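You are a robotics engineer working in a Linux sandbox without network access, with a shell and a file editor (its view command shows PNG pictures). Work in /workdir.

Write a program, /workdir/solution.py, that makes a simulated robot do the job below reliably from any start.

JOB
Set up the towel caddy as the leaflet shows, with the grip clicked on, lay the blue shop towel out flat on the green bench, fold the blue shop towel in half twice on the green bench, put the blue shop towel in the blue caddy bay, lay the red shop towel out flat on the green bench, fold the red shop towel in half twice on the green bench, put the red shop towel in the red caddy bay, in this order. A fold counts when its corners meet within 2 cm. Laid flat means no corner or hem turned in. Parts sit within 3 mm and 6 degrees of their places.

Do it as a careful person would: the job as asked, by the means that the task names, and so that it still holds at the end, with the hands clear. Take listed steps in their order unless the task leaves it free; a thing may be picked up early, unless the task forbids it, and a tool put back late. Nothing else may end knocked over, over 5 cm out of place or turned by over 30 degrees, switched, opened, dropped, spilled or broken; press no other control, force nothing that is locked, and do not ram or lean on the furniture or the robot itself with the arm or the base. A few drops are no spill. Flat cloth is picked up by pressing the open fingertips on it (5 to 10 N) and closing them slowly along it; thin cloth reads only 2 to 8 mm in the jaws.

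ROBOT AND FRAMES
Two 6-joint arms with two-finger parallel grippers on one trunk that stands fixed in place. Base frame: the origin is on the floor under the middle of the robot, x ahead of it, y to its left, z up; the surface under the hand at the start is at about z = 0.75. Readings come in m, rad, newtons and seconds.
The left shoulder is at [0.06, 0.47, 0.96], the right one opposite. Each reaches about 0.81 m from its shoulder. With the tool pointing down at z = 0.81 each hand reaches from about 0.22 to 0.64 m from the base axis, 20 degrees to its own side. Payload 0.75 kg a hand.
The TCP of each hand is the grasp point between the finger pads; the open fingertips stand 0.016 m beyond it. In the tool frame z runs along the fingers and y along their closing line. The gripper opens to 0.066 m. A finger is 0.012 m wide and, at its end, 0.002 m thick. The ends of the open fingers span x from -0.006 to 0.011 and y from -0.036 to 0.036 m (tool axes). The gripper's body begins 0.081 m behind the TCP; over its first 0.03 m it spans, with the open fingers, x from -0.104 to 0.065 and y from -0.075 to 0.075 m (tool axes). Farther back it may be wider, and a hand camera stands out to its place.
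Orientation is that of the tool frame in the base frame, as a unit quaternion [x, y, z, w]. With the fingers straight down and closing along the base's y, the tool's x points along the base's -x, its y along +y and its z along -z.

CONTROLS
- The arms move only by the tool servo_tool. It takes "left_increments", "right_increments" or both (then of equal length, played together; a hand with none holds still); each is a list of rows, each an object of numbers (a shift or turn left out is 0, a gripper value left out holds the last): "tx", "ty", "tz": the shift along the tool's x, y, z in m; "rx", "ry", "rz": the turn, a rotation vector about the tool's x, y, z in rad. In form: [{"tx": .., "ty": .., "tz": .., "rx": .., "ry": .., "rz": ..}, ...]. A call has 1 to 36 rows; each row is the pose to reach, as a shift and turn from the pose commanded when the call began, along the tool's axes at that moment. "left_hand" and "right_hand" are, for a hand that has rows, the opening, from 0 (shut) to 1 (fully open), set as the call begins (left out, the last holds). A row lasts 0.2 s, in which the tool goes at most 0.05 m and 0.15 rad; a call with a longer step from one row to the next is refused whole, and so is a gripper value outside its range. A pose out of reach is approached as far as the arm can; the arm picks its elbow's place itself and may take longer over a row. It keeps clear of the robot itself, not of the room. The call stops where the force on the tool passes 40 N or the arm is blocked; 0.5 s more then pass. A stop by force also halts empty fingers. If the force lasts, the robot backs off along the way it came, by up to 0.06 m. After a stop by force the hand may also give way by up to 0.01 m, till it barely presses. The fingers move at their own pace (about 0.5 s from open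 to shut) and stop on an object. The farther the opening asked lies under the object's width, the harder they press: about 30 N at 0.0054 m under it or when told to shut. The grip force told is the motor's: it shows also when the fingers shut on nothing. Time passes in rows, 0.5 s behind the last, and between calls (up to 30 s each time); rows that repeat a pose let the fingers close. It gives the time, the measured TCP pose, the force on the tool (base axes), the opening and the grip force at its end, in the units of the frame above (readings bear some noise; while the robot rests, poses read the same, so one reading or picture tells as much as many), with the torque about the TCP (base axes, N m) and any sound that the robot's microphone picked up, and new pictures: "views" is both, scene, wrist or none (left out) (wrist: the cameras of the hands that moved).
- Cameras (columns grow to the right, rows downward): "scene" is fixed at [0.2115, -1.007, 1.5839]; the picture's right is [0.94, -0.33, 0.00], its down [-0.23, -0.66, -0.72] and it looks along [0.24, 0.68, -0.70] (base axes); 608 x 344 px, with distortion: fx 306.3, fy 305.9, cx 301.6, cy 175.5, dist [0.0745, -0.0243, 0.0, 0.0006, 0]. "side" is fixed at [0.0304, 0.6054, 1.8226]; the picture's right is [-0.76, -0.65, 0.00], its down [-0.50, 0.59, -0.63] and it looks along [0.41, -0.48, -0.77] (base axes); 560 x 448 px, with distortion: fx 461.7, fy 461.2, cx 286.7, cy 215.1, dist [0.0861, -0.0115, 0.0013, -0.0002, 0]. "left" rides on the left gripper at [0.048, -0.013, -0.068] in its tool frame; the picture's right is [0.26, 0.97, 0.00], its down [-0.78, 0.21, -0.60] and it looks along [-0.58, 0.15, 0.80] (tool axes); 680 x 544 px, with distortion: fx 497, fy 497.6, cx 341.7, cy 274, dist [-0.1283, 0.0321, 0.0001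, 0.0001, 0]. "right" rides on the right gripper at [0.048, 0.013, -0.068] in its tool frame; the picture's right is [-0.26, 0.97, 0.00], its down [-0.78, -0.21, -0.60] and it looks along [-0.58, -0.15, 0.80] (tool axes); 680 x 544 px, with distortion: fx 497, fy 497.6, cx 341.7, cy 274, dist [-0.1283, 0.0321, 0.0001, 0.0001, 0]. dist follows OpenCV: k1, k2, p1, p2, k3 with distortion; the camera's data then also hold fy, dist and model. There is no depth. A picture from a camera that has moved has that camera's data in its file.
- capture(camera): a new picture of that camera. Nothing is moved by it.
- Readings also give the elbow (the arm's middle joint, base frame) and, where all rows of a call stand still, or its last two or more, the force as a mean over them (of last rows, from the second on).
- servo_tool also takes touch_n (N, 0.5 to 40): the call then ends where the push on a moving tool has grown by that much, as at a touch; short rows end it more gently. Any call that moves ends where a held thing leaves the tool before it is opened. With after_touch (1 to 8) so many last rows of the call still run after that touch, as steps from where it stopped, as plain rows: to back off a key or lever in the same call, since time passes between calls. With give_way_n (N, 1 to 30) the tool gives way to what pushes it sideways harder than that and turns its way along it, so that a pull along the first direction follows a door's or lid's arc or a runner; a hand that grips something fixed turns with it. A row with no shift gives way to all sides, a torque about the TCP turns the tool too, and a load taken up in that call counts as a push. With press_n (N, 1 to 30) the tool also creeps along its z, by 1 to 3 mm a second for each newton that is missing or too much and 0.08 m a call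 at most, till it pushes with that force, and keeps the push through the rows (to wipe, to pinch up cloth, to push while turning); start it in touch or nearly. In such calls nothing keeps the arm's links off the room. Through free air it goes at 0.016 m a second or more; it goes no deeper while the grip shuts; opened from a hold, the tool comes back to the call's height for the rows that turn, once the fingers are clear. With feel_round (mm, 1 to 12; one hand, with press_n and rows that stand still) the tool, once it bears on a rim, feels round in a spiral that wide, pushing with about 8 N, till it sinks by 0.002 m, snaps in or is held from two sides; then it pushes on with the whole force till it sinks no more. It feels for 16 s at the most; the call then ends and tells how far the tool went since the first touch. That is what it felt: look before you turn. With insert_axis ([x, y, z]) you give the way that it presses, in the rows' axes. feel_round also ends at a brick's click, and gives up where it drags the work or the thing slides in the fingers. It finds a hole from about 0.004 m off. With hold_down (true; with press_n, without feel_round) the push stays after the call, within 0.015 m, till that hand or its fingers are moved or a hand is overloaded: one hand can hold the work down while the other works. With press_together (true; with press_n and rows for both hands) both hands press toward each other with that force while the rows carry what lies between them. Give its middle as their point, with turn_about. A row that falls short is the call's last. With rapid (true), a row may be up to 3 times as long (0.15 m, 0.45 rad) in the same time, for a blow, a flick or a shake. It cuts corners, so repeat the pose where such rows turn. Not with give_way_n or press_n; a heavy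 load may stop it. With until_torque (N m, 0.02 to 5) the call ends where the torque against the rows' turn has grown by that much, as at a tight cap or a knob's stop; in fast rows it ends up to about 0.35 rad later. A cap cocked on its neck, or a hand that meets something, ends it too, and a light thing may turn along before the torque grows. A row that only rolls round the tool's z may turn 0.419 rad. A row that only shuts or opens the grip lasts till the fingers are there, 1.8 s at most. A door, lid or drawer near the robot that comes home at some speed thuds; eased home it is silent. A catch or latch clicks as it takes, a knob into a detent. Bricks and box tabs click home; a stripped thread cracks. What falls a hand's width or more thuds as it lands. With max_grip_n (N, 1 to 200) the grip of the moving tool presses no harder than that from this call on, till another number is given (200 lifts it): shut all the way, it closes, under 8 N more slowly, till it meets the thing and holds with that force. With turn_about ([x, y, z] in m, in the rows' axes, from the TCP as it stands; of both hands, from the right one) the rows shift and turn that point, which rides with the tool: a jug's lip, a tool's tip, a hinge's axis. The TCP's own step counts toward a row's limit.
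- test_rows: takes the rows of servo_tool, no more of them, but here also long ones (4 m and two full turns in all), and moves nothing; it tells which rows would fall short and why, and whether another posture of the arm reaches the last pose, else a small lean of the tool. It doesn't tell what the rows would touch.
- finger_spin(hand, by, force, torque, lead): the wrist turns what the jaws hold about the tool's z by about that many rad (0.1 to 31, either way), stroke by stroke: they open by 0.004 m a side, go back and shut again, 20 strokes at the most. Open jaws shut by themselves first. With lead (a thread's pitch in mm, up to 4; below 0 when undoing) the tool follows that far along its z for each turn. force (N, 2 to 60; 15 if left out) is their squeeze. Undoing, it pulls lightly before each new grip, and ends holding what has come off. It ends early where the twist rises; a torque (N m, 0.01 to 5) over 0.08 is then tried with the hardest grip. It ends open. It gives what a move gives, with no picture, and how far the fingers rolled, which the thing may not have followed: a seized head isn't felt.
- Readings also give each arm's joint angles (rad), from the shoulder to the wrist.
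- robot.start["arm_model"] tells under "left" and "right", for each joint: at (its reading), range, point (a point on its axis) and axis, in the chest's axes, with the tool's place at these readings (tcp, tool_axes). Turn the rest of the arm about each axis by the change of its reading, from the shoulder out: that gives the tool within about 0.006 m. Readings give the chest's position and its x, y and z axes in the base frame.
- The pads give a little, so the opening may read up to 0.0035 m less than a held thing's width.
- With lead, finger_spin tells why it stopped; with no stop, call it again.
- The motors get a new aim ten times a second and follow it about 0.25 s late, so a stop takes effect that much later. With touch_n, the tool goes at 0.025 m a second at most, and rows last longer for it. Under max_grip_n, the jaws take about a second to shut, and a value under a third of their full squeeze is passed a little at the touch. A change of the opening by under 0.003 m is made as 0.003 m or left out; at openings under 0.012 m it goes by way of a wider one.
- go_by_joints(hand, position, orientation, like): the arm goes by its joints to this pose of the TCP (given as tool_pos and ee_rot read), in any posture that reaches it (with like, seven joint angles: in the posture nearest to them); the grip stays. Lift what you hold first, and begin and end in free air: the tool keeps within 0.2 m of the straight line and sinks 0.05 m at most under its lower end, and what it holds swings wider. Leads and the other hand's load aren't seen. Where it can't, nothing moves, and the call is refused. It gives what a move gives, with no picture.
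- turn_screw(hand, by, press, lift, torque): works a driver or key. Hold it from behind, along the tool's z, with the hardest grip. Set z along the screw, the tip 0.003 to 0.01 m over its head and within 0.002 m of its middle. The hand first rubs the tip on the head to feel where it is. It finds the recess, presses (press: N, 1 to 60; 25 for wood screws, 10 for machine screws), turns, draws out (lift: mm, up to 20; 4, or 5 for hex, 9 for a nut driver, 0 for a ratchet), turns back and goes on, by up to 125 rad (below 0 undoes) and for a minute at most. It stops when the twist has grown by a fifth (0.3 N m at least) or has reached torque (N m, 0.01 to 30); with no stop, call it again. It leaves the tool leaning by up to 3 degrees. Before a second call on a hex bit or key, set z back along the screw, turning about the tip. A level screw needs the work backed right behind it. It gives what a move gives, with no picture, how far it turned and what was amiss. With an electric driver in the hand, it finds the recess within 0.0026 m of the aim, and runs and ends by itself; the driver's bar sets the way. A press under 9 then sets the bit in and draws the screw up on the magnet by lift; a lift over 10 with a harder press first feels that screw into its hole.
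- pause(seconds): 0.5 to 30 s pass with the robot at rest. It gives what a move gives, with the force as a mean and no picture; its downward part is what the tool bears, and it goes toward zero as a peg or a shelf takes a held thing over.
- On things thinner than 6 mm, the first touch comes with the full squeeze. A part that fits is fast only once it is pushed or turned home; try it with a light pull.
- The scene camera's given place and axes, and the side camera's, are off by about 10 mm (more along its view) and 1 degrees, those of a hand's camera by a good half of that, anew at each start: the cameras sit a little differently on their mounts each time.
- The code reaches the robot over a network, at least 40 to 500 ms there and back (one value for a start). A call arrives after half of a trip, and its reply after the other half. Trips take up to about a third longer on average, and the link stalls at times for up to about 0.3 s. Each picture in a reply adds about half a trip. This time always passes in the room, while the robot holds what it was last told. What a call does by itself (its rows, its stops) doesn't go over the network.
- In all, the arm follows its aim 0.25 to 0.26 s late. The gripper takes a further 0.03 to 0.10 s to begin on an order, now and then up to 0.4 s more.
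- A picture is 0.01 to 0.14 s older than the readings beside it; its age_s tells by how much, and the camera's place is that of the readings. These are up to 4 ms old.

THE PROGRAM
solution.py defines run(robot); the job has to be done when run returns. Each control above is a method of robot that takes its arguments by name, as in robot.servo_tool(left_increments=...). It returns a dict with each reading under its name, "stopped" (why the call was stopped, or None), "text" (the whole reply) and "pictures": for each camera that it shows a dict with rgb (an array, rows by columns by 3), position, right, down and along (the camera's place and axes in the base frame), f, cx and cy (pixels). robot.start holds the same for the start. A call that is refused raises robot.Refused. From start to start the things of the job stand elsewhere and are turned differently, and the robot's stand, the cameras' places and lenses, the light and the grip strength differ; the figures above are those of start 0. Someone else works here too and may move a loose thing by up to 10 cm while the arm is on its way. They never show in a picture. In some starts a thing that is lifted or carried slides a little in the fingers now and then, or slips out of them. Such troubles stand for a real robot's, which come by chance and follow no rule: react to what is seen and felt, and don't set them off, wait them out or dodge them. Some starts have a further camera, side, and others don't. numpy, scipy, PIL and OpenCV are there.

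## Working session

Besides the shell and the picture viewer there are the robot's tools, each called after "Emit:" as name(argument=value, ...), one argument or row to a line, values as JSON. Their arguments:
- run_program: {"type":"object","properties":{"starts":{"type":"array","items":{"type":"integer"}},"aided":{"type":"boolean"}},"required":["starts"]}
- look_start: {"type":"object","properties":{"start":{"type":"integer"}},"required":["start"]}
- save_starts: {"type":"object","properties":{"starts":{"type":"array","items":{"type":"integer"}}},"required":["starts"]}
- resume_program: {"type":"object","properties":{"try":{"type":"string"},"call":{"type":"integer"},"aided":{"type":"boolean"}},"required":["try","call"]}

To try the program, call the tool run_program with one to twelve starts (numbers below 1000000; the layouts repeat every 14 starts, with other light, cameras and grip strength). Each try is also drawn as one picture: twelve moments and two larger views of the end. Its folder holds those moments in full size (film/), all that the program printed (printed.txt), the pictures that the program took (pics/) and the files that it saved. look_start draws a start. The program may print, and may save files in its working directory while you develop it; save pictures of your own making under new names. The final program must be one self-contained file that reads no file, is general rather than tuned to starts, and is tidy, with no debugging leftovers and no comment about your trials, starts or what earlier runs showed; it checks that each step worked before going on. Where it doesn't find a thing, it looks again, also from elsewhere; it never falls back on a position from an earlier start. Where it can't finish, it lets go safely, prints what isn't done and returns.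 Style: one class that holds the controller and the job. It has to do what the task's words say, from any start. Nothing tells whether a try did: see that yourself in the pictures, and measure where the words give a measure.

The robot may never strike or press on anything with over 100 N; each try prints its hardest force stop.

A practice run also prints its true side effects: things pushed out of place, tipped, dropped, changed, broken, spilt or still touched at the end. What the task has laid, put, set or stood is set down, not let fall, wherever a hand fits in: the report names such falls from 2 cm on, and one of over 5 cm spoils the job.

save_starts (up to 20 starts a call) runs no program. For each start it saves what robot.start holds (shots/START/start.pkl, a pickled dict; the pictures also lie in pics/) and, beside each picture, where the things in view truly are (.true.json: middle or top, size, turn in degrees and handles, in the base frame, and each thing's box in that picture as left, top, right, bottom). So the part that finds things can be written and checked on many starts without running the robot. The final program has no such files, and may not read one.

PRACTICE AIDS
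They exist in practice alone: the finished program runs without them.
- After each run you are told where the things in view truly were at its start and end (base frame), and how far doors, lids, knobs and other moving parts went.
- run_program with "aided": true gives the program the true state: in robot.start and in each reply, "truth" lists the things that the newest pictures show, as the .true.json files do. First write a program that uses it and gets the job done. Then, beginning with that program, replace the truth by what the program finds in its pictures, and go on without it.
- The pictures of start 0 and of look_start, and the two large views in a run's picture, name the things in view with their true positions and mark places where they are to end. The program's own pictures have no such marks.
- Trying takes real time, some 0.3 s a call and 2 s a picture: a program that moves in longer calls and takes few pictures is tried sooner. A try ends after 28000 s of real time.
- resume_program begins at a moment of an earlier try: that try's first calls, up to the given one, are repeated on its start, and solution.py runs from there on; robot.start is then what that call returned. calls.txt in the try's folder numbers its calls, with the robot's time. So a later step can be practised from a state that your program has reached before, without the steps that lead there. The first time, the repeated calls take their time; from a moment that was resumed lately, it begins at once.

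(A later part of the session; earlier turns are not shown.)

```bash
cd /workdir && cat src/p7_towel.py
```

```text
    # -------------------------------------------------------------- handling a towel

    def can_work(self, hand, pose):
        """Whether the hand can be at this pose near the bench, clear of the room and of the robot's body."""
        return self.clear_of_room(pose) and body_of(pose)[:, 0].min() > 0.165 and self.posture(hand, pose) is not None

    def holds_cloth(self, hand):
        return 0.0009 < self.width(hand) < 0.02

    def approach(self, towel, poses, opening):
        """Brings the hands over their poses, by way of a look. Tells whether the towel is still as it was."""
        middle = np.mean([pose[0] for pose in poses.values()], 0)
        for hand in HANDS:
            if hand not in poses:
                self.park(hand)
        for hand, pose in poses.items():
            self.jump(hand, (pose[0] + 0.08 * UP + 0.02 * unit(pose[0] - middle), pose[1]))
        self.move({hand: raised(pose, 0.07) for hand, pose in poses.items()}, grip=dict.fromkeys(poses, opening))
        return all(self.unmoved(towel, self.look(hand), fingertips_of(pose)) for hand, pose in poses.items())

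    def touch_down(self, poses, force):
        """Lowers the fingertips onto the cloth at the poses and presses them on it."""
        self.move({hand: raised(pose, 0.025) for hand, pose in poses.items()})
        push = np.outer([0, 0, 0, 0.4, 0.8, 1], -force * UP)
        self.follow({hand: [raised(pose, z) for z in (0.016, 0.007, 0.002, 0, 0, 0)] for hand, pose in poses.items()},
                    forces=dict.fromkeys(poses, push))

    def let_go(self, hands, opening=0.45):
        """Opens the hands by stages and lifts them off the cloth."""
        self.follow({hand: [self.arms[hand].goal] * 3 for hand in hands}, grip=dict.fromkeys(hands, opening))
        self.follow({hand: [raised(self.arms[hand].goal, z) for z in (0.005, 0.01)] for hand in hands})
        self.move({hand: [self.arms[hand].goal[0] + z * UP for z in (0.005, 0.08)] for hand in hands}, speed=0.1,
                  grip=dict.fromkeys(hands, 1.0))

    def slide_towel(self, towel, point, goal, angle):
        """Slides the towel under two fingertips so that it turns by the angle and its point comes to the goal.

        Returns it as it then lies.
        """
        depth = ndimage.distance_transform_edt(towel.inner)
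        deep = towel.points[depth > 0.6 * depth.max()]
        middle = at(deep[np.argmin(np.linalg.norm(deep - towel.centre, axis=1))], 0)
        axis = bearing(np.linalg.eigh(np.cov(towel.points[towel.inner][:, :2].T))[1][:, 1])
        end, options = goal + turn(angle * UP) @ (middle - point), []

        def least_leaning(hand, yaw, share):
            poses = (fingertips_over(middle + share * (end - middle), hand_down(yaw + share * angle, pitch), 0.002)
                     for pitch in (0, 0.12, -0.12, 0.24, -0.24, 0.36, -0.36))
            return next((pose for pose in poses if self.can_work(hand, pose)), None)

        for hand, yaw in itertools.product(HANDS, axis + np.arange(8) * np.pi / 4):
            path = list(itertools.takewhile(bool, (least_leaning(hand, yaw, k / 12) for k in range(13))))
            rolls = np.array([self.posture(hand, pose)[5] for pose in path])
            path = path[:min([len(path), *(np.flatnonzero(np.abs(np.diff(rolls)) > 1) + 1)])]
            if len(path) > 1:
                awkward = 0.9 * np.cos(yaw - axis) ** 2 + 0.1 * np.abs(rolls).max() + 10 * max(1 + pose[1][2, 2] for pose in path)
                options.append((len(path) - awkward, hand, path))
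        if not options:
            return towel
        _, hand, path = max(options, key=lambda option: option[0])
        if self.approach(towel, {hand: path[0]}, 1.0):
            self.move({hand: raised(path[0], 0.03)})
            for level in (0.018, 0.012, 0.006, 0.0):
                self.follow({hand: [raised(path[0], level)] * 2}, forces={hand: -2 * UP})
                height = self.pose(hand)[0][2] - path[0][0][2]
                if height > level + 0.001:
                    break
            self.log("slide", hand, len(path), np.degrees(angle), level, height)
            self.move({hand: [raised(pose, max(level, height - 0.001)) for pose in path]}, speed=0.1, rest=1,
                      forces={hand: -3 * UP})
            self.move({hand: self.pose(hand)[0] + 0.09 * UP})
            self.laid = turn(angle * (len(path) - 1) / 12 * UP) @ self.laid
        return self.find_towel(towel.colour, fingertips_of(self.pose(hand)))

    @staticmethod
    def grip_pose(grip, inside=0.0, height=0.0, tilt=0.0):
        """The tool's pose with its fingertips this far inward of the grip's point; tilt points them inward."""
        rotation = turn(tilt * np.cross(grip.inward, UP)) @ hand_down(bearing(grip.along), grip.pitch)
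        return fingertips_over(grip.point + inside * grip.inward, rotation, grip.point[2] - BENCH_Z + height)

    def plan_grips(self, spots, least=0.0, sweep=0.0):
        """Grips at spots, given for each hand as a point, the way the hand faces and the way into the cloth.

        Each hand leans as little as it may. None if the hands cannot be there together.
        """
        choices = [[grip for pitch in np.arange(least, 0.76, 0.05)
                    for grip in [SimpleNamespace(point=point, along=along, inward=inward, pitch=pitch)]
                    if all(self.can_work(hand, self.grip_pose(grip, *off)) for off in itertools.product({0, -sweep}, (0, 0.09)))]
                   for hand, (point, along, inward) in spots.items()]
        ways = np.array([heading(angle) for angle in np.arange(0, np.pi, 0.2)]).T
        for grips in sorted(itertools.product(*choices), key=lambda grips: sum(grip.pitch ** 2 for grip in grips)):
            spans = [body_of(self.grip_pose(grip)) @ ways for grip in grips]
            if len(grips) == 1 or (spans[0].min(0) - spans[1].max(0)).max() > 0.005:
                return dict(zip(spots, grips))
        return None

    def plan_tow(self, routes):
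        """The poses of shut fingertips that press on the cloth along routes of points, as far as they can go."""
        def spot(hand, point, swivel):
            shoulder = self.arms[hand].points[1]
            along = heading(bearing(point - shoulder) - np.sign(shoulder[1]) * swivel)
            return point + 0.005 * along, along, np.cross(UP, along)

        best = []
        for swivels in itertools.product((0.4, 0.0, 0.8), repeat=len(routes)):
            plans = (self.plan_grips({hand: spot(hand, *stop) for hand, *stop in zip(routes, stops, swivels)}, 0.25)
                     for stops in zip(*routes.values()))
            best = max(best, list(itertools.takewhile(bool, plans)), key=len)
            if len(best) == min(map(len, routes.values())):
                break
        return {hand: [self.grip_pose(plan[hand]) for plan in best] for hand in routes} if len(best) > 1 else None

    def tow(self, towel, paths):
        """Draws the cloth along the bench under the fingertips; that leaves no crease. Returns the towel as it then lies."""
        poses, place = {hand: path[0] for hand, path in paths.items()}, towel.centre
        if self.approach(towel, poses, 0.0):
            self.touch_down(poses, 5)
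            self.move({hand: path[1:] for hand, path in paths.items()}, speed=0.1, rest=1, forces=dict.fromkeys(paths, -5 * UP))
            self.log("towed", [(gap(path[-1], self.pose(hand))[:3] * 1000, fingertips_of(path[-1]) * 1000) for hand, path in paths.items()])
            self.move({hand: self.pose(hand)[0] + 0.09 * UP for hand in paths})
            ends = np.mean([path[-1][0] for path in paths.values()], 0)
            place = ends + 0.08 * unit(towel.centre - ends)
        self.hold(list(paths), grip=dict.fromkeys(paths, 1.0))
        return self.find_towel(towel.colour, place)

    def pinch(self, towel, grips, bite):
        """Pinches up the cloth at each grip; a wide bite takes more than one ply. Tells whether every hand holds it."""
        poses = {hand: self.grip_pose(grip) for hand, grip in grips.items()}
        if not self.approach(towel, poses, bite / JAW):
            return False
        self.touch_down(poses, 7)
        self.hold(list(grips), 2, grip=dict.fromkeys(grips, 0.0), max_grip_n=30)
        if bite > 0.05 and max(map(self.width, grips)) > 0.007:
            self.log("jammed", [self.width(hand) for hand in grips])
            self.hold(list(grips), 2, grip=dict.fromkeys(grips, 0.4))
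            self.hold(list(grips), 2, grip=dict.fromkeys(grips, 0.0))
        self.log("pinched", [(gap(poses[hand], self.pose(hand))[:3] * 1000, self.width(hand), grips[hand].pitch) for hand in grips])
        return all(map(self.holds_cloth, grips))

    def sweep(self, grips, widths, tilt, force):
        """Takes the pressed fingers through these widths: the inner one stands still at the grip's point,
        and the outer one sweeps over the cloth."""
        def poses(width):
            return {hand: self.grip_pose(grip, -width / 2, -width / 2 * np.sin(tilt), tilt)
                    for hand, grip in grips.items()}

        self.touch_down(poses(widths[0]), force)
        for width in widths[1:]:
            self.follow({hand: [pose] for hand, pose in poses(width).items()}, forces=dict.fromkeys(grips, -force * UP),
                        grip=dict.fromkeys(grips, width / JAW * (width > 0.011)), max_grip_n=30)
        self.hold(list(grips), 2)
        self.log("swept", [(gap(poses(widths[-1])[hand], self.pose(hand))[:3] * 1000, self.width(hand)) for hand in grips])

    def carry(self, routes, speed):
        """Moves held cloth; after a stop it goes on to the routes' ends. Tells whether every hand still holds it."""
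        if self.move(routes, speed):
            self.move({hand: route[-1] for hand, route in routes.items()}, speed)
        return all(map(self.holds_cloth, routes))

    def choose_hem(self, towel, boldness):
        """The two corners that most likely end one hem, the left hand's first, and whether that hem is to be
        the far one (1) or the near one (-1). None if there are no such corners."""
        options = []
        for first, second in itertools.permutations(self.corners_of(towel)[:6], 2):
            side = self.side_of(towel, first.index, second.index)
            if 0.11 < side.span < SIDE + 0.015 and side.length < 1.1 * SIDE and max(first.doubt, second.doubt) < 3:
                way = 1 if side.outward[0] > -0.3 else -1
                doubt = (first.doubt + second.doubt + side.blur / 3 + 6 * (SIDE - side.span) - side.bulge.min() / 0.012
                         + 0.8 * (1 - way * side.outward[0]) + boldness * self.chance.normal())
                options.append((doubt, (first, second)[::-way], way))
        options.sort(key=lambda option: option[0])
        self.log("pairs", [(o[0], o[1][0].point[:2], o[1][1].point[:2]) for o in options[:3]])
        return options[0][1:] if options else None

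    def grips_on_hem(self, corners, way):
        """Grips that close across the hem just inside its two corners, or None."""
        spots = {}
        for hand, corner, other, side in zip(HANDS, corners, corners[::-1], (-way, way)):
            chord = bearing(other.point - corner.point)
            along = heading(chord + np.clip(wrap(bearing(corner.ahead if side > 0 else corner.behind) - chord), -0.6, 0.6))
            point = corner.point + INSET * along
            along = heading(bearing(along) + np.clip(wrap(chord - bearing(along)), -0.35, 0.35))
            spots[hand] = (point + 0.012 * side * np.cross(UP, along), along, side * np.cross(UP, along))
        return self.plan_grips(spots, 0.2)

    def stretch(self, towel, corners, way):
        """Tows the corners apart till their hem lies straight between the arms.

        Returns the towel as it then lies and the hem's ends; those are None if the corners did not come along.
        """
        ends = [at((0.39 + 0.1 * way, WORK[1] + side * 0.127), 0) for side in (1, -1)]
        paths = self.plan_tow({hand: np.linspace(corner.point + 0.009 * unit(corner.ahead + corner.behind), end, 6)
                               for hand, corner, end in zip(HANDS, corners, ends)})
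        if not paths:
            return self.loosen(towel), None
        towel = self.tow(towel, paths)
        tips = [int(np.argmax(towel.outline @ (0.6 * way, side, 0) - 0.5 * np.linalg.norm(towel.outline - end, axis=1)))
                for side, end in zip((1, -1), ends)]
        misses = np.linalg.norm(towel.outline[tips] - ends, axis=1)
        self.log("stretched", len(paths["left"]), misses * 1000, towel.outline[tips] * 1000)
        return towel, self.corners_of(towel, tips) if misses.max() < 0.05 else None

    def loosen(self, towel):
        """Slides the towel between the arms, or if it is there, draws out a corner. Returns it as it then lies."""
        if np.linalg.norm(towel.centre - WORK) < 0.07:
            for corner, hand in itertools.product(self.corners_of(towel)[:4], self.chance.permutation(HANDS)):
                point = corner.point + 0.009 * unit(corner.ahead + corner.behind)
                paths = self.plan_tow({hand: np.linspace(point, point + 0.09 * unit(point - towel.centre), 4)})
                if paths:
                    return self.tow(towel, paths)
        return self.slide_towel(towel, towel.centre, WORK, 0.0)

    def lay_out(self, grips, way):
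        """Lifts the held hem till the towel hangs, and lays it down away from the robot (way 1) or toward it (-1)."""
        points = [grip.point for grip in grips.values()]
        half = min(np.linalg.norm(points[0] - points[-1]) / 2 + 0.005, SIDE / 2 - INSET - 0.001)

        def route(stops):
            return {hand: [fingertips_over((x, WORK[1] + side * half),
                                           turn([0, -far * (way < 0), 0]) @ hand_down(-side * np.pi / 2, 0.2 + 0.5 * far), height)
                           for run, height in stops for x in [WORK[0] + way * run]
                           for far in [np.clip(x - 0.35, 0, 1) * (0.3 + 7 * height)]]
                    for hand in grips for side in [1 if hand == "left" else -1]}

        lift = route(LIFT)
        self.carry({hand: [raised(self.arms[hand].goal, 0.06)] + lift[hand] for hand in grips}, 0.2)
        self.log("hanging", half * 1000, [self.width(hand) for hand in grips])
        self.hold(list(grips), 3)
        self.carry(route(LAY), 0.15)
        self.laid = way * heading(0.0)

    def grip_in_caddy(self, towel):
        """A grip in the middle of a towel that lies in or on the caddy, away from the walls. None if it lies clear."""
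        u, v, _ = np.moveaxis(np.abs((towel.points - self.caddy[0]) @ self.caddy[1]), 2, 0)
        beyond = np.maximum(u - CADDY_U, v - CADDY_V)
        if (towel.inner & (beyond < -0.01)).sum() < 2500:
            return None
        free = (beyond < -0.035) & (u > 0.08) | (beyond > 0.03)
        k = np.unravel_index(np.argmax(ndimage.distance_transform_edt(towel.inner) * free), free.shape)
        along, inward, _ = self.caddy[1].T
        return self.plan_grips({"right": (at(towel.points[k], (FLOOR + 0.002) * (beyond[k] < 0)), along, inward)})

    def spread(self, towel, boldness):
        """Takes the towel by a hem and lays it out, or does what makes that possible. Returns it as it then lies.

        boldness is how far chance may overrule the choice of the hem.
        """
        grips, way = self.grip_in_caddy(towel), 1
        if not grips:
            hem = self.choose_hem(towel, boldness)
            if not hem:
                return self.loosen(towel)
            corners, way = hem
            grips = corners[0].point[1] - corners[1].point[1] > SIDE - 0.025 and self.grips_on_hem(corners, way)
            if not grips:
                towel, corners = self.stretch(towel, corners, way)
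                grips = corners and self.grips_on_hem(corners, way)
            if not grips:
                return towel
        place = towel.centre
        if self.pinch(towel, grips, 0.032):
            self.lay_out(grips, way)
            place = WORK
        self.let_go(list(grips))
        return self.find_towel(towel.colour, place)

    def square_of(self, towel, width):
        """The towel's corners, from the far right one anticlockwise with a side of this width as the far one,
        and the turn that would square it to the robot."""
        quad = self.quad_of(towel)
        sides = np.roll(quad.corners, -1, 0) - quad.corners
        angles = [wrap(np.pi / 2 - bearing(sides[k] - sides[k - 2])) for k in range(4)]
        far = min(range(4), key=lambda k: abs(angles[k]) + 9 * (abs(quad.sides[k] - width) > 0.06))
        return np.roll(quad.corners, -far, 0), angles[far]

    def smooth(self, towel):
        """Strokes the corners of the spread towel outward, two at a time. Returns it as it then lies."""
        far_right, far_left, near_left, near_right = self.square_of(towel, SIDE)[0]
        for pair, least in (((near_left, near_right), 0.1), ((far_left, far_right), 0.35)):
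            spots = {}
            for hand, corner, other in zip(HANDS, pair, pair[::-1]):
                along = unit(other - corner)
                across = unit(towel.centre - corner - (towel.centre - corner) @ along * along)
                inward, along = np.cos(0.6) * across + np.sin(0.6) * along, np.cos(0.6) * along - np.sin(0.6) * across
                spots[hand] = (corner + 0.003 * along + 0.048 * inward, along, inward)
            grips = self.plan_grips(spots, least, JAW / 2)
            self.log("smooth", grips and [grip.pitch for grip in grips.values()])
            if grips and self.approach(towel, {hand: self.grip_pose(grip) for hand, grip in grips.items()}, 0.0):
                self.sweep(grips, np.linspace(0.004, 0.064, 6), -0.015, 3)
                self.move({hand: self.pose(hand)[0] + 0.08 * UP for hand in HANDS}, speed=0.15)
        return self.find_towel(towel.colour, towel.centre)

    def fold(self, towel, folds):
        """Folds the towel in half, or first slides it to where that can be done. Returns it as it then lies.

        Both hands pinch up its middle, so that the halves hang side by side, and draw them down onto the bench.
        """
        (far_right, far_left, near_left, near_right), angle = self.square_of(towel, SIDE / (folds + 1))
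        way, spots = TUNE.way if folds else -np.sign(self.laid[0]), []
        for side, far, near in ((-1, far_left, near_left), (1, far_right, near_right)):
            ahead = unit(far - near)
            inward = side * np.cross(UP, ahead)
            spot = (far + near) / 2 + 0.03 * inward
            before, behind, beside = (self.span_of(towel, spot, axis) for axis in (ahead, -ahead, -inward))
            creased = -way * (2 * TUNE.shift if folds else np.clip(SIDE - before - behind, 0, 0.008))
            spots.append(spot + (before - behind + creased) / 2 * ahead + (TUNE.insets[folds] - beside) * inward)
            self.log("spans", before * 1000, behind * 1000, beside * 1000, spots[-1] * 1000)
        left, right = spots
        along = unit(right - left)
        ahead = np.cross(UP, along)
        grips = self.plan_grips({"left": (left, along, ahead), "right": (right, -along, ahead)}, 0.35)
        if not grips or abs(angle) > 0.4:
            return self.slide_towel(towel, towel.centre, WORK, angle)
        middle, length, place = (left + right) / 2, SIDE / 2 - 0.014 * (folds + 1), towel.centre
        square, start = turn((-np.pi / 2 - bearing(along)) * UP), 0.395 - way * 0.115
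        stops = []
        for (run, height), most in zip(DRAPES[folds], LEANS * (TUNE.lean if folds else 1)):
            for lean in np.r_[most:0:-0.1, 0]:
                poses = {hand: fingertips_over((start + way * length * run, WORK[1], 0) + square @ (grip.point - middle),
                                               turn([0, way * lean, 0]) @ square @ self.grip_pose(grip)[1], length * height)
                         for hand, grip in grips.items()}
                if all(self.can_work(hand, pose) for hand, pose in poses.items()):
                    break
            stops.append(poses)
        if self.pinch(towel, grips, TUNE.bites[folds]):
            self.truth("pinched")
            self.carry({hand: [self.grip_pose(grip, 0, 0.06), self.grip_pose(grip, 0, DRAPES[folds][0][1] * length), stops[0][hand]]
                        for hand, grip in grips.items()}, 0.12)
            self.hold(HANDS, 2)
            self.truth("hanging")
            self.carry({hand: [stop[hand] for stop in stops[1:]] for hand in HANDS}, 0.12)
            self.log("widths", [self.width(hand) for hand in HANDS])
            self.laid = way * heading(0.0)
            place = (start + way * (length * DRAPES[folds][-1][0] - SIDE / 4), WORK[1])
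        self.let_go(HANDS, 0.25)
        return self.find_towel(towel.colour, place)

    def stow(self, towel):
        """Scoops up the folded towel by its spine and draws it over the caddy's side into its bay, or first
        slides it to where that can be done. Returns it as it then lies, or None once it is in the bay."""
        self.park("left")
        self.survey(BAY_VIEWS[towel.colour][:1])
        corners, angle = self.square_of(towel, SIDE / 2)
        inward = min((heading(k * np.pi / 2 - angle) for k in range(4)), key=lambda way: way @ self.laid)
        stage = compose(self.caddy, placed(LABELS[towel.colour], STAGE))[0]
        angle = wrap(bearing(self.caddy[1][:, 1]) - bearing(inward))
        point = towel.centre + (TUNE.scoop - self.span_of(towel, towel.centre, -inward)) * inward
        grips = self.plan_grips({"right": (at(point, 0.003), np.cross(inward, UP), inward)}, 0.0, JAW / 2)
        self.log("stage", angle, (towel.centre - stage) * 1000, bool(grips))
        if not grips or abs(angle) > 0.2 or np.linalg.norm(towel.centre - stage) > 0.025:
            return self.slide_towel(towel, towel.centre, stage, angle)
        grip, wide = grips["right"], min(TUNE.scoop + 0.01, 0.064)
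        if self.approach(towel, {"right": self.grip_pose(grip, -wide / 2)}, wide / JAW):
            self.sweep(grips, np.linspace(wide, 0.01, 6), TUNE.tilt, TUNE.force)
            self.truth("scooped")
            if self.holds_cloth("right"):
                route = [compose(self.caddy, fingertips_at((LABELS[towel.colour], v, z), hand_down(0.0))) for v, z in STOW]
                self.carry({"right": route[:3]}, 0.07)
                self.truth("on rim")
                self.carry({"right": route[3:]}, 0.07)
                self.truth("in bay")
                self.log("width", self.width("right"))
        self.let_go(["right"], TUNE.release)
        return None if self.is_stowed(towel.colour) else self.find_towel(towel.colour, stage)

    def is_stowed(self, colour):
        """Whether the towel lies folded within its bay."""
        self.park("left")
        views = self.survey(BAY_VIEWS[colour])
        middle = compose(self.caddy, placed(LABELS[colour]))[0]
        towel = self.outline_towel(colour, views, middle, FLOOR + 0.006)
        if not towel:
            return False
        self.seen(towel, views)
        u, v, _ = np.abs((self.quad_of(towel).corners - middle) @ self.caddy[1]).max(0)
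        return self.folds_of(towel) == 2 and u < 0.099 and v < CADDY_V

    def put_away(self, colour):
        """Lays the towel out, folds it twice and stows it. What comes next is read from how it lies."""
        towel, folds, tries, smoothed = self.find_towel(colour), None, 0, False
        for _ in range(TUNE.steps):
            seen = self.folds_of(towel)
            if folds is not None and seen not in (folds, folds + 1) and not TUNE.redo and folds + smoothed:
                break
            folds = seen if seen == 0 or (folds is not None and seen in (folds, folds + 1)) else None
            self.log("STATE", colour, folds)
            self.mark(f"{colour}_{self.robot.n}")
            if folds is None:
                if tries > TUNE.passes:
                    break
                towel, tries, smoothed = self.spread(towel, 0.3 * max(0, tries - 3)), tries + 1, False
            elif folds == 0 and not smoothed:
                towel, smoothed = self.smooth(towel), True
            elif folds < 2:
                towel = self.fold(towel, folds)
            else:
                towel = self.stow(towel)
                if not towel:
                    return
        raise JobError(f"the {colour} towel is not folded and stowed")

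    # ------------------------------------------------------------------------- job

    def retire(self, hand):
        """Sets down whatever the hand still holds and takes it out of the way."""
        self.move({hand: self.pose(hand)[0] + 0.05 * UP})
        self.park(hand)

    def run(self):
        steps = [("find the caddy", self.calibrate), ("set up the caddy", self.set_up_caddy),
                 ("put away the blue towel", lambda: self.put_away("blue")),
                 ("put away the red towel", lambda: self.put_away("red"))]
        while steps:
            try:
                steps[0][1]()
            except (JobError, self.robot.Refused) as trouble:
                print(f"Stopped: {trouble}. Not done: {', '.join(name for name, _ in steps)}.")
                break
            steps.pop(0)
        for hand in HANDS:
            self.park(hand)


def run(robot):
    TowelJob(robot).run()
```

```bash
cd /workdir && cat src/p6_towel_vision.py src/p3_vision.py
```

```text
    # ---------------------------------------------------------------- seeing a towel

    def views_of(self, place, distance=0.42):
        """Views of a place on the bench from three sides; away from the middle, all by the nearer hand."""
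        views = []
        for hand, slant in TOWEL_VIEWS:
            hand = hand if abs(place[1] - WORK[1]) < 0.13 else HANDS[int(place[1] < 0)]
            self.park(HANDS[hand == "left"])
            pose = self.vantage(hand, at(place, 0), distance, slant)
            if pose is not None and self.try_jump(hand, pose):
                views.append(self.look(hand))
        return views

    @staticmethod
    def votes_for(colour, view, points):
        """1 where the view shows cloth at the points, -1 where it shows the ground, else 0."""
        pixels = pixels_of(view, points)
        seen, cloth, green, wood = (sample(view.masks[kind], pixels) for kind in ("seen", colour, "green", "wood"))
        return cv2.GaussianBlur(seen * (cloth - np.maximum(green, wood) * (1 - cloth)), (0, 0), 0.8)

    def outline_towel(self, colour, views, place, height=0.001):
        """The towel's footprint and its outline, anticlockwise in steps of a millimetre. None if there is none.

        A raised edge lies elsewhere in each view, a flat one doesn't; blur is that spread, in mm.
        """
        points = grid(np.subtract(place[:2], 0.3), np.add(place[:2], 0.3), 0.001, height)
        votes = np.array([self.votes_for(colour, view, points) for view in views])
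        outer = (votes.max(0) > 0.3) & (points[..., 0] < 0.82) & (points[..., 1] < 0.53)
        inner = outer & (votes.min(0) > -0.3)
        most = cv2.morphologyEx((outer & (votes.mean(0) > 0.05)).astype(np.uint8), cv2.MORPH_OPEN, np.ones((3, 3)))
        contour = max(cv2.findContours(most, cv2.RETR_EXTERNAL, cv2.CHAIN_APPROX_NONE)[0], key=cv2.contourArea,
                      default=None)
        if contour is None or cv2.contourArea(contour) < 8000:
            return None
        most = cv2.drawContours(np.zeros_like(most), [contour], 0, 1, -1) > 0
        ring = ndimage.gaussian_filter1d(contour[:, 0, ::-1].astype(float), 1.2, axis=0, mode="wrap")
        lengths = np.r_[0, np.cumsum(np.linalg.norm(np.diff(ring, axis=0, append=ring[:1]), axis=1))]
        ring = np.transpose([np.interp(np.arange(lengths[-1] - 0.5), lengths[:-1], x, period=lengths[-1])
                             for x in ring.T])
        outward = unit(np.roll(ring, -4, 0) - np.roll(ring, 4, 0))[:, ::-1] * [1, -1]
        blur = sum(ndimage.map_coordinates((outer & ~inner).astype(np.float32), (ring + k * outward).T, order=1)
                   for k in range(-7, 8))
        outline = at(points[0, 0], 0) + 0.001 * np.c_[ring + 0.5 * outward, np.zeros(len(ring))]
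        return SimpleNamespace(colour=colour, points=points, inner=inner & most, outer=outer, outline=outline,
                               blur=blur, area=most.sum() * 1e-6, centre=at(points[most].mean(0), 0))

    def find_towel(self, colour, guess=None):
        """Looks for the towel, first where it is expected."""
        for place in ([] if guess is None else [guess]) + TOWEL_PLACES:
            for _ in range(3):
                views = self.views_of(place)
                towel = self.outline_towel(colour, views, place) if views else None
                if not towel:
                    break
                if np.linalg.norm(towel.centre[:2] - place[:2]) < 0.06 + max(0.0, 0.05 - towel.area):
                    return self.seen(towel, views)
                place = towel.centre
        raise JobError(f"the {colour} towel is not to be seen")

    def unmoved(self, towel, view, point):
        """Whether the view shows the towel round this point as it was mapped."""
        near = np.linalg.norm(towel.points[..., :2] - point[:2], axis=2) < 0.045
        votes = self.votes_for(towel.colour, view, towel.points)
        cloth = votes[near & ndimage.binary_erosion(towel.inner, iterations=4)]
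        ground = votes[near & ~ndimage.binary_dilation(towel.outer, iterations=4)]
        self.log("unmoved", len(cloth), (cloth < -0.5).mean(), len(ground), (ground > 0.5).mean() if len(ground) else 0)
        return (cloth < -0.5).sum() <= 0.12 * len(cloth) and (ground > 0.5).sum() <= 0.35 * len(ground)

    @staticmethod
    def corners_of(towel, indices=None):
        """The outline's corners, or these points of it: their legs, and how unlike a flat corner of cloth they are."""
        def shifted(steps):
            return np.roll(towel.outline, -steps, 0)

        ahead, behind = unit(shifted(22) - shifted(5)), unit(shifted(-22) - shifted(-5))
        sine = np.cross(ahead, behind)[:, 2]
        angle = np.arctan2(sine, (ahead * behind).sum(1)) % (2 * np.pi)
        tips = shifted(5) + ahead * (np.cross(shifted(-5) - shifted(5), behind)[:, 2] / np.maximum(sine, 0.3))[:, None]
        blunt = np.linalg.norm(tips - towel.outline, axis=1)
        tip_blur, leg_blur = (ndimage.uniform_filter1d(towel.blur, size, mode="wrap") for size in (13, 45))
        doubt = np.abs(angle - np.pi / 2) / 0.45 + np.maximum(blunt - 0.002, 0) / 0.003 + tip_blur / 4 + leg_blur / 4
        if indices is None:
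            indices = sorted(np.flatnonzero(doubt == ndimage.minimum_filter1d(doubt, 61, mode="wrap")), key=doubt.item)
        return [SimpleNamespace(index=k, point=towel.outline[k], ahead=ahead[k], behind=behind[k], doubt=doubt[k])
                for k in indices]

    @staticmethod
    def side_of(towel, start, end):
        """The outline from one of its points to another: its span, its length and blur, and how it bulges."""
        indices = (start + np.arange((end - start) % len(towel.blur) + 1)) % len(towel.blur)
        chord = towel.outline[end] - towel.outline[start]
        outward = np.cross(unit(chord), UP)
        return SimpleNamespace(span=np.linalg.norm(chord), length=0.001 * len(indices), blur=towel.blur[indices].mean(),
                               outward=outward, bulge=(towel.outline[indices] - towel.outline[start]) @ outward)

    def quad_of(self, towel):
        """The towel as a four-sided figure: its corners anticlockwise, and each side's span, blur and bend."""
        angle = np.radians(cv2.minAreaRect(towel.outline[:, :2].astype(np.float32))[2])
        tips = [int(np.argmax(towel.outline @ heading(angle + (k + 0.5) * np.pi / 2))) for k in range(4)]
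        sides = [self.side_of(towel, *ends) for ends in zip(tips, np.roll(tips, -1))]
        spans, blurs, bends = np.transpose([(side.span, side.blur, np.percentile(np.abs(side.bulge), 90)) for side in sides])
        return SimpleNamespace(corners=towel.outline[tips], sides=spans, blurs=blurs, bends=bends)

    @staticmethod
    def span_of(towel, point, way):
        """How far the towel reaches this way from a point on it."""
        ahead, beside = ((towel.outline - point) @ axis for axis in (way, np.cross(UP, way)))
        return np.median(ahead[(ahead > 0) & (np.abs(beside) < 0.012)])

    def folds_of(self, towel):
        """How often the towel is neatly folded in half, as far as its outline tells. None if it lies otherwise."""
        quad = self.quad_of(towel)
        if quad.sides.min() > SIDE - 0.028 and towel.area > 0.92 * SIDE ** 2 and quad.bends.max() < 0.0125:
            return 0
        for folds, width in ((1, SIDE), (2, SIDE / 2)):
            if np.abs(np.sort(quad.sides) - [SIDE / 2 - 0.01, SIDE / 2 - 0.005, width, width]).max() < 0.022:
                return folds
        return None
    # ---------------------------------------------------------------------- vision

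    @staticmethod
    def read_camera(picture):
        axes = np.array([picture["right"], picture["down"], picture["along"]]).T
        return np.array(picture["position"]), Rotation.from_matrix(axes).as_matrix()

    @staticmethod
    def white_balance(rgb):
        """Channel gains that give the bench its standard colour and brightness."""
        a, b, light = chroma(rgb, 2)
        bench = (light > 55) & (a > -0.34) & (a < 0.12) & (b > -0.45) & (b < -0.06) & (a + b < -0.22)
        if bench.sum() < 3000:
            return np.ones(3, np.float32)
        gains = np.exp([-0.13 - np.median(a[bench]), 0, -0.25 - np.median(b[bench])])
        return (gains * 120 / np.median(rgb[..., 1][bench])).astype(np.float32)

    @staticmethod
    def classify(rgb):
        """A mask for each kind of colour, and for what may lie beside each colour of part."""
        a, b, light = chroma(rgb)
        lit = light > 30
        masks = dict(red=(a > 0.55) & (a + b > 0.2) & lit, blue=(b > 0.06) & (a < -0.08) & (b - a > 0.2) & (b > -0.35 * a) & lit,
                     wood=(a > 0.1) & (b < -0.33) & (a + b < 0) & lit, light=light > 70,
                     dark=(light < 62) & (np.abs(a - 0.02) < 0.22) & (np.abs(b + 0.1) < 0.24),
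                     green=(a < 0) & (a + b < -0.18) & (b < 0.1) & (light > 18))
        masks["brown"] = (a > 0.33) & (a + b < 0) & ~masks["red"]
        masks["grey"] = ((np.abs(a - 0.03) < 0.17) & (b > -0.36) & (b < 0.14) & (a + b > -0.25) & (light < 125)
                         | (light < 46) & (np.abs(a) < 0.3))
        masks.update({"not " + part.colour: ~masks[part.colour] & ~masks["dark"] for part in PARTS})
        return {kind: mask * np.uint8(255) for kind, mask in masks.items()}

    def make_view(self, hand, picture):
        """A hand camera's picture with its calibrated pose and its colour masks."""
        arm = self.arms[hand]
        tool = compose(arm.base, compose(self.read_camera(picture), invert(arm.read_mount)))
        motors = self.inverse(hand, tool, self.joints(hand) - arm.offset)[0]
        rgb = picture["rgb"] * arm.gains
        lens = np.array([[picture["f"], 0, picture["cx"]], [0, picture.get("fy", picture["f"]), picture["cy"]],
                         [0, 0, 1]])
        dist = np.array(picture.get("dist", [0.0] * 5))
        masks = self.classify(rgb)
        masks["seen"] = 255 - self.finger_shadow(lens, dist, arm.mount, self.width(hand), rgb.shape[:2])
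        return self.update(SimpleNamespace(hand=hand, motors=motors, width=self.width(hand), lens=lens, dist=dist,
                                           rgb=np.clip(cv2.GaussianBlur(rgb, (0, 0), 0.6) + 0.5, 0, 255).astype(np.uint8),
                                           masks=masks))

    @staticmethod
    def finger_shadow(lens, dist, mount, width, shape):
        """The pixels that the hand's own fingers hide."""
        mask = np.zeros(shape, np.uint8)
        for side in (-1, 1):
            outline = [(x, side * (width / 2 + y), z) for z, xs, ys in (
                (0.017, (-0.002, 0.0095), (-0.001, 0.003)), (-0.03, (-0.019, 0.019), (-0.001, 0.024)),
                (-0.055, (-0.028, 0.022), (-0.001, 0.034))) for x in xs for y in ys]
            edges = np.concatenate([np.linspace(a, b, 6) for a, b in itertools.combinations(outline, 2)])
            pixels = project(SimpleNamespace(lens=lens, dist=dist), mount, edges)
            cv2.fillConvexPoly(mask, cv2.convexHull(np.clip(pixels, -3000, 3000).astype(np.int32)), 255)
        return mask

    def look(self, hand):
        return self.make_view(hand, self.robot.capture(camera=hand)["pictures"][hand])

    def vantage(self, hand, target, distance, slant):
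        """A reachable pose whose camera looks at the target, or None.

        slant is the camera's wished offset from above the target, as a share of its height.
        """
        arm = self.arms[hand]
        wished, easy = -unit([*slant, 1]), unit(target - at((0.34, 0.6 * arm.points[1][1]), 0.3))
        for share in np.linspace(0, 1, 11):
            along, options = unit(wished + share * (easy - wished)), []
            for spin in np.arange(-3, 3.1, 0.3):
                right = unit(np.cross(heading(spin), along))
                rotation = np.array([right, np.cross(along, right), along]).T
                pose = compose((target - distance * along, rotation), invert(arm.mount))
                q = self.posture(hand, pose, 0.15) if self.clear_of_room(pose) and pose[0][0] > 0.2 else None
                if q is not None and abs(q[5]) < 2.6 and abs(q[3]) < 1.3:
                    options.append((abs(q[3]) + 0.3 * abs(q[5]), pose))
            if options:
                return min(options, key=lambda option: option[0])[1]
        return None

    @staticmethod
    def clear_of_room(pose):
        """Whether the gripper's body and camera keep off the bench, the leaflet and the side table."""
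        x, y, z = np.vstack([body_of(pose), fingertips_of(pose)]).T
        return not ((z[:8] < BENCH_Z + 0.012).any() or (x > 0.8).any() or (y < -0.63).any()
                    or ((x > 0.64 + 0.45 * (z - BENCH_Z)) & (y < -0.15) & (z < 1.04)).any())

    @staticmethod
    def trace(view, camera, line, reach):
        """Seeks a model edge across its projection. Returns its points, their pixels and normals."""
        pixels = project(view, camera, line.points)
        tangent = unit(project(view, camera, line.points + 1e-3 * line.tangent) - pixels)
        normal = tangent[:, ::-1] * [-1, 1]
        normal *= np.sign(((project(view, camera, line.points + 1e-3 * line.outward) - pixels)
                           * normal).sum(1))[:, None]
        steps = np.arange(-reach - 5, reach + 5.1, 0.5)
        across = pixels[:, None] + normal[:, None] * steps[:, None]
        count, rows = len(steps) - 20, np.arange(len(pixels))
        inside, outside = (sample(view.masks[kind], across) for kind in (line.inside, line.outside))
        colour = sample(view.rgb, across)
        contrast = np.linalg.norm(colour[:, 12:12 + count] - colour[:, 8:8 + count], axis=2)
        fits = np.minimum(np.mean([inside[:, k:k + count] for k in range(1, 7)], 0),
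                          np.mean([outside[:, k:k + count] for k in range(14, 20)], 0)) > 0.75
        if line.inside == line.outside:
            fits &= contrast > 6
        best = np.argmax(fits * contrast * (1 - 0.5 * np.abs(steps[10:-10]) / reach), 1)
        found = fits[rows, best] & ((line.points - camera[0]) @ camera[1][:, 2] > 0.03)
        window = colour[rows[:, None], best[:, None] + np.arange(4, 17)]
        window = window - window[:, :2].mean(1, keepdims=True)
        change = window[:, -2:].mean(1, keepdims=True)
        share = np.clip((window * change).sum(2) / ((change * change).sum(2) + 1e-6), 0, 1)
        shift = steps[best + 10] + (6.5 - share.sum(1)) / 2
        return line.points[found], (pixels + normal * shift[:, None])[found], normal[found]

    def fit_model(self, view, thing, model, reaches, spread):
        """Fits a thing's world pose to the edges in a view.

        model gives the edges seen from a point in the thing's frame; spread says how far each of the
        six freedoms (in the thing's frame) may differ from the guess.
        """
        prior = np.diag(1 / np.square(spread))
        step, camera = np.zeros(6), compose(invert(thing), view.camera)

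        def seen_from(step):
            return compose(invert((step[:3], turn(step[3:]))), camera)

        for reach in reaches:
            traced = [self.trace(view, seen_from(step), line, reach) for line in model(seen_from(step)[0])]
            points, pixels, normals = map(np.concatenate, zip(*traced))
            if len(points) < 10:
                return None

            def misses(step):
                return ((project(view, seen_from(step), points) - pixels) * normals).sum(1)

            for scale in np.maximum(reach / np.array([2, 4, 8, 8]), 0.6):
                miss = misses(step)
                slopes = np.array([misses(step + 1e-5 * axis) - miss for axis in np.eye(6)]).T / 1e-5
                weighted = slopes.T / (1 + (miss / scale) ** 2) / max(scale, 1) ** 2
                step = step - np.linalg.solve(weighted @ slopes + prior, weighted @ miss + prior @ step)
        camera, good = seen_from(step), np.abs(misses(step)) < 1.2
        slopes = np.array([((project(view, nudge(camera, 1e-5 * axis), points) - project(view, camera, points))
                            * normals).sum(1)[good] for axis in np.eye(6)]) / 1e-5
        return SimpleNamespace(pose=compose(thing, (step[:3], turn(step[3:]))), camera=camera, view=view,
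                               support=int(good.sum()), traced=len(points), information=slopes @ slopes.T)

    @staticmethod
    def caddy_edges(eye):
        """The floor labels and the caddy's outline against the bench."""
        lines = []
        for colour, middle in LABELS.items():
            for side in (-1, 1):
                u, v = middle + side * 0.025, side * 0.055
                lines.append(edge((u, -0.055, 0.0067), (u, 0.055, 0.0067), (side, 0, 0), colour, "wood"))
                lines.append(edge((middle - 0.025, v, 0.0067), (middle + 0.025, v, 0.0067), (0, side, 0),
                                  colour, "wood", 0.003))
        for side in (-1, 1):
            v, z = side * CADDY_V, RIM * (side * eye[1] < CADDY_V)
            lines.append(edge((-CADDY_U, v, z), (CADDY_U, v, z), (0, side, 1 if z else -1), "wood", "green", 0.006))
            for end in (-1, 1):
                u, z = end * CADDY_U, RIM * (end * eye[0] < CADDY_U)
                lines.append(edge((u, side * 0.035, z), (u, v, z), (end, 0, 1 if z else -1), "wood", "green"))
        return lines

    @staticmethod
    def part_edges(part, eye, any_colour=False):
        """The part's silhouette, seen from a point in its frame."""
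        ring = np.array([(0, v, z) for v, z in part.outline] + [(0, -v, z) for v, z in part.outline[::-1]])
        normals = unit(np.cross(np.roll(ring, -1, 0) - ring, [1, 0, 0]))
        facing = ((eye - ring) * normals).sum(1) > 0
        half, corners, lines = np.array([part.thick / 2, 0, 0]), [], []
        for k, (start, end) in enumerate(zip(ring, np.roll(ring, -1, 0))):
            corners += [(start + side * half, end + side * half, normals[k] + [side, 0, 0]) for side in (-1, 1)
                        if facing[k] != (side * eye[0] > half[0])]
            if facing[k] != facing[k - 1]:
                corners.append((start - half, start + half, normals[k] + normals[k - 1]))
        for start, end, outward in corners:
            along = unit(end - start)
            grazing = unit(np.cross(along, start - eye))
            shift = part.rounded * (grazing * np.sign(grazing @ outward) - outward)
            lines.append(edge(start + shift + part.rounded * along, end + shift - part.rounded * along, outward,
                              *(("seen", "seen") if any_colour else (part.colour, "not " + part.colour)), 0.002))
        return lines

    @staticmethod
    def finger_edges(width):
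        """The outline of the fingers' ends, in the tool frame."""
        lines = []
        for side in (-1, 1):
            front, back = (np.array([x, side * (width / 2 - 0.0002), 0.0154]) for x in (-0.0011, 0.0088))
            heel = back + [0, side * 0.0018, 0]
            lines += [edge(front, back + [0, side * 0.0002, 0.0003], (0, 0, 1), "dark", "light", 0.0008),
                      edge(front, front + [-0.0126, side * 0.0035, -0.035], (-1, 0, 0), "dark", "light", 0.002),
                      edge(heel, heel + [0.004, side * 0.0087, -0.02], (0.3, side * 0.3, 1), "dark", "light", 0.0015)]
        return lines
```

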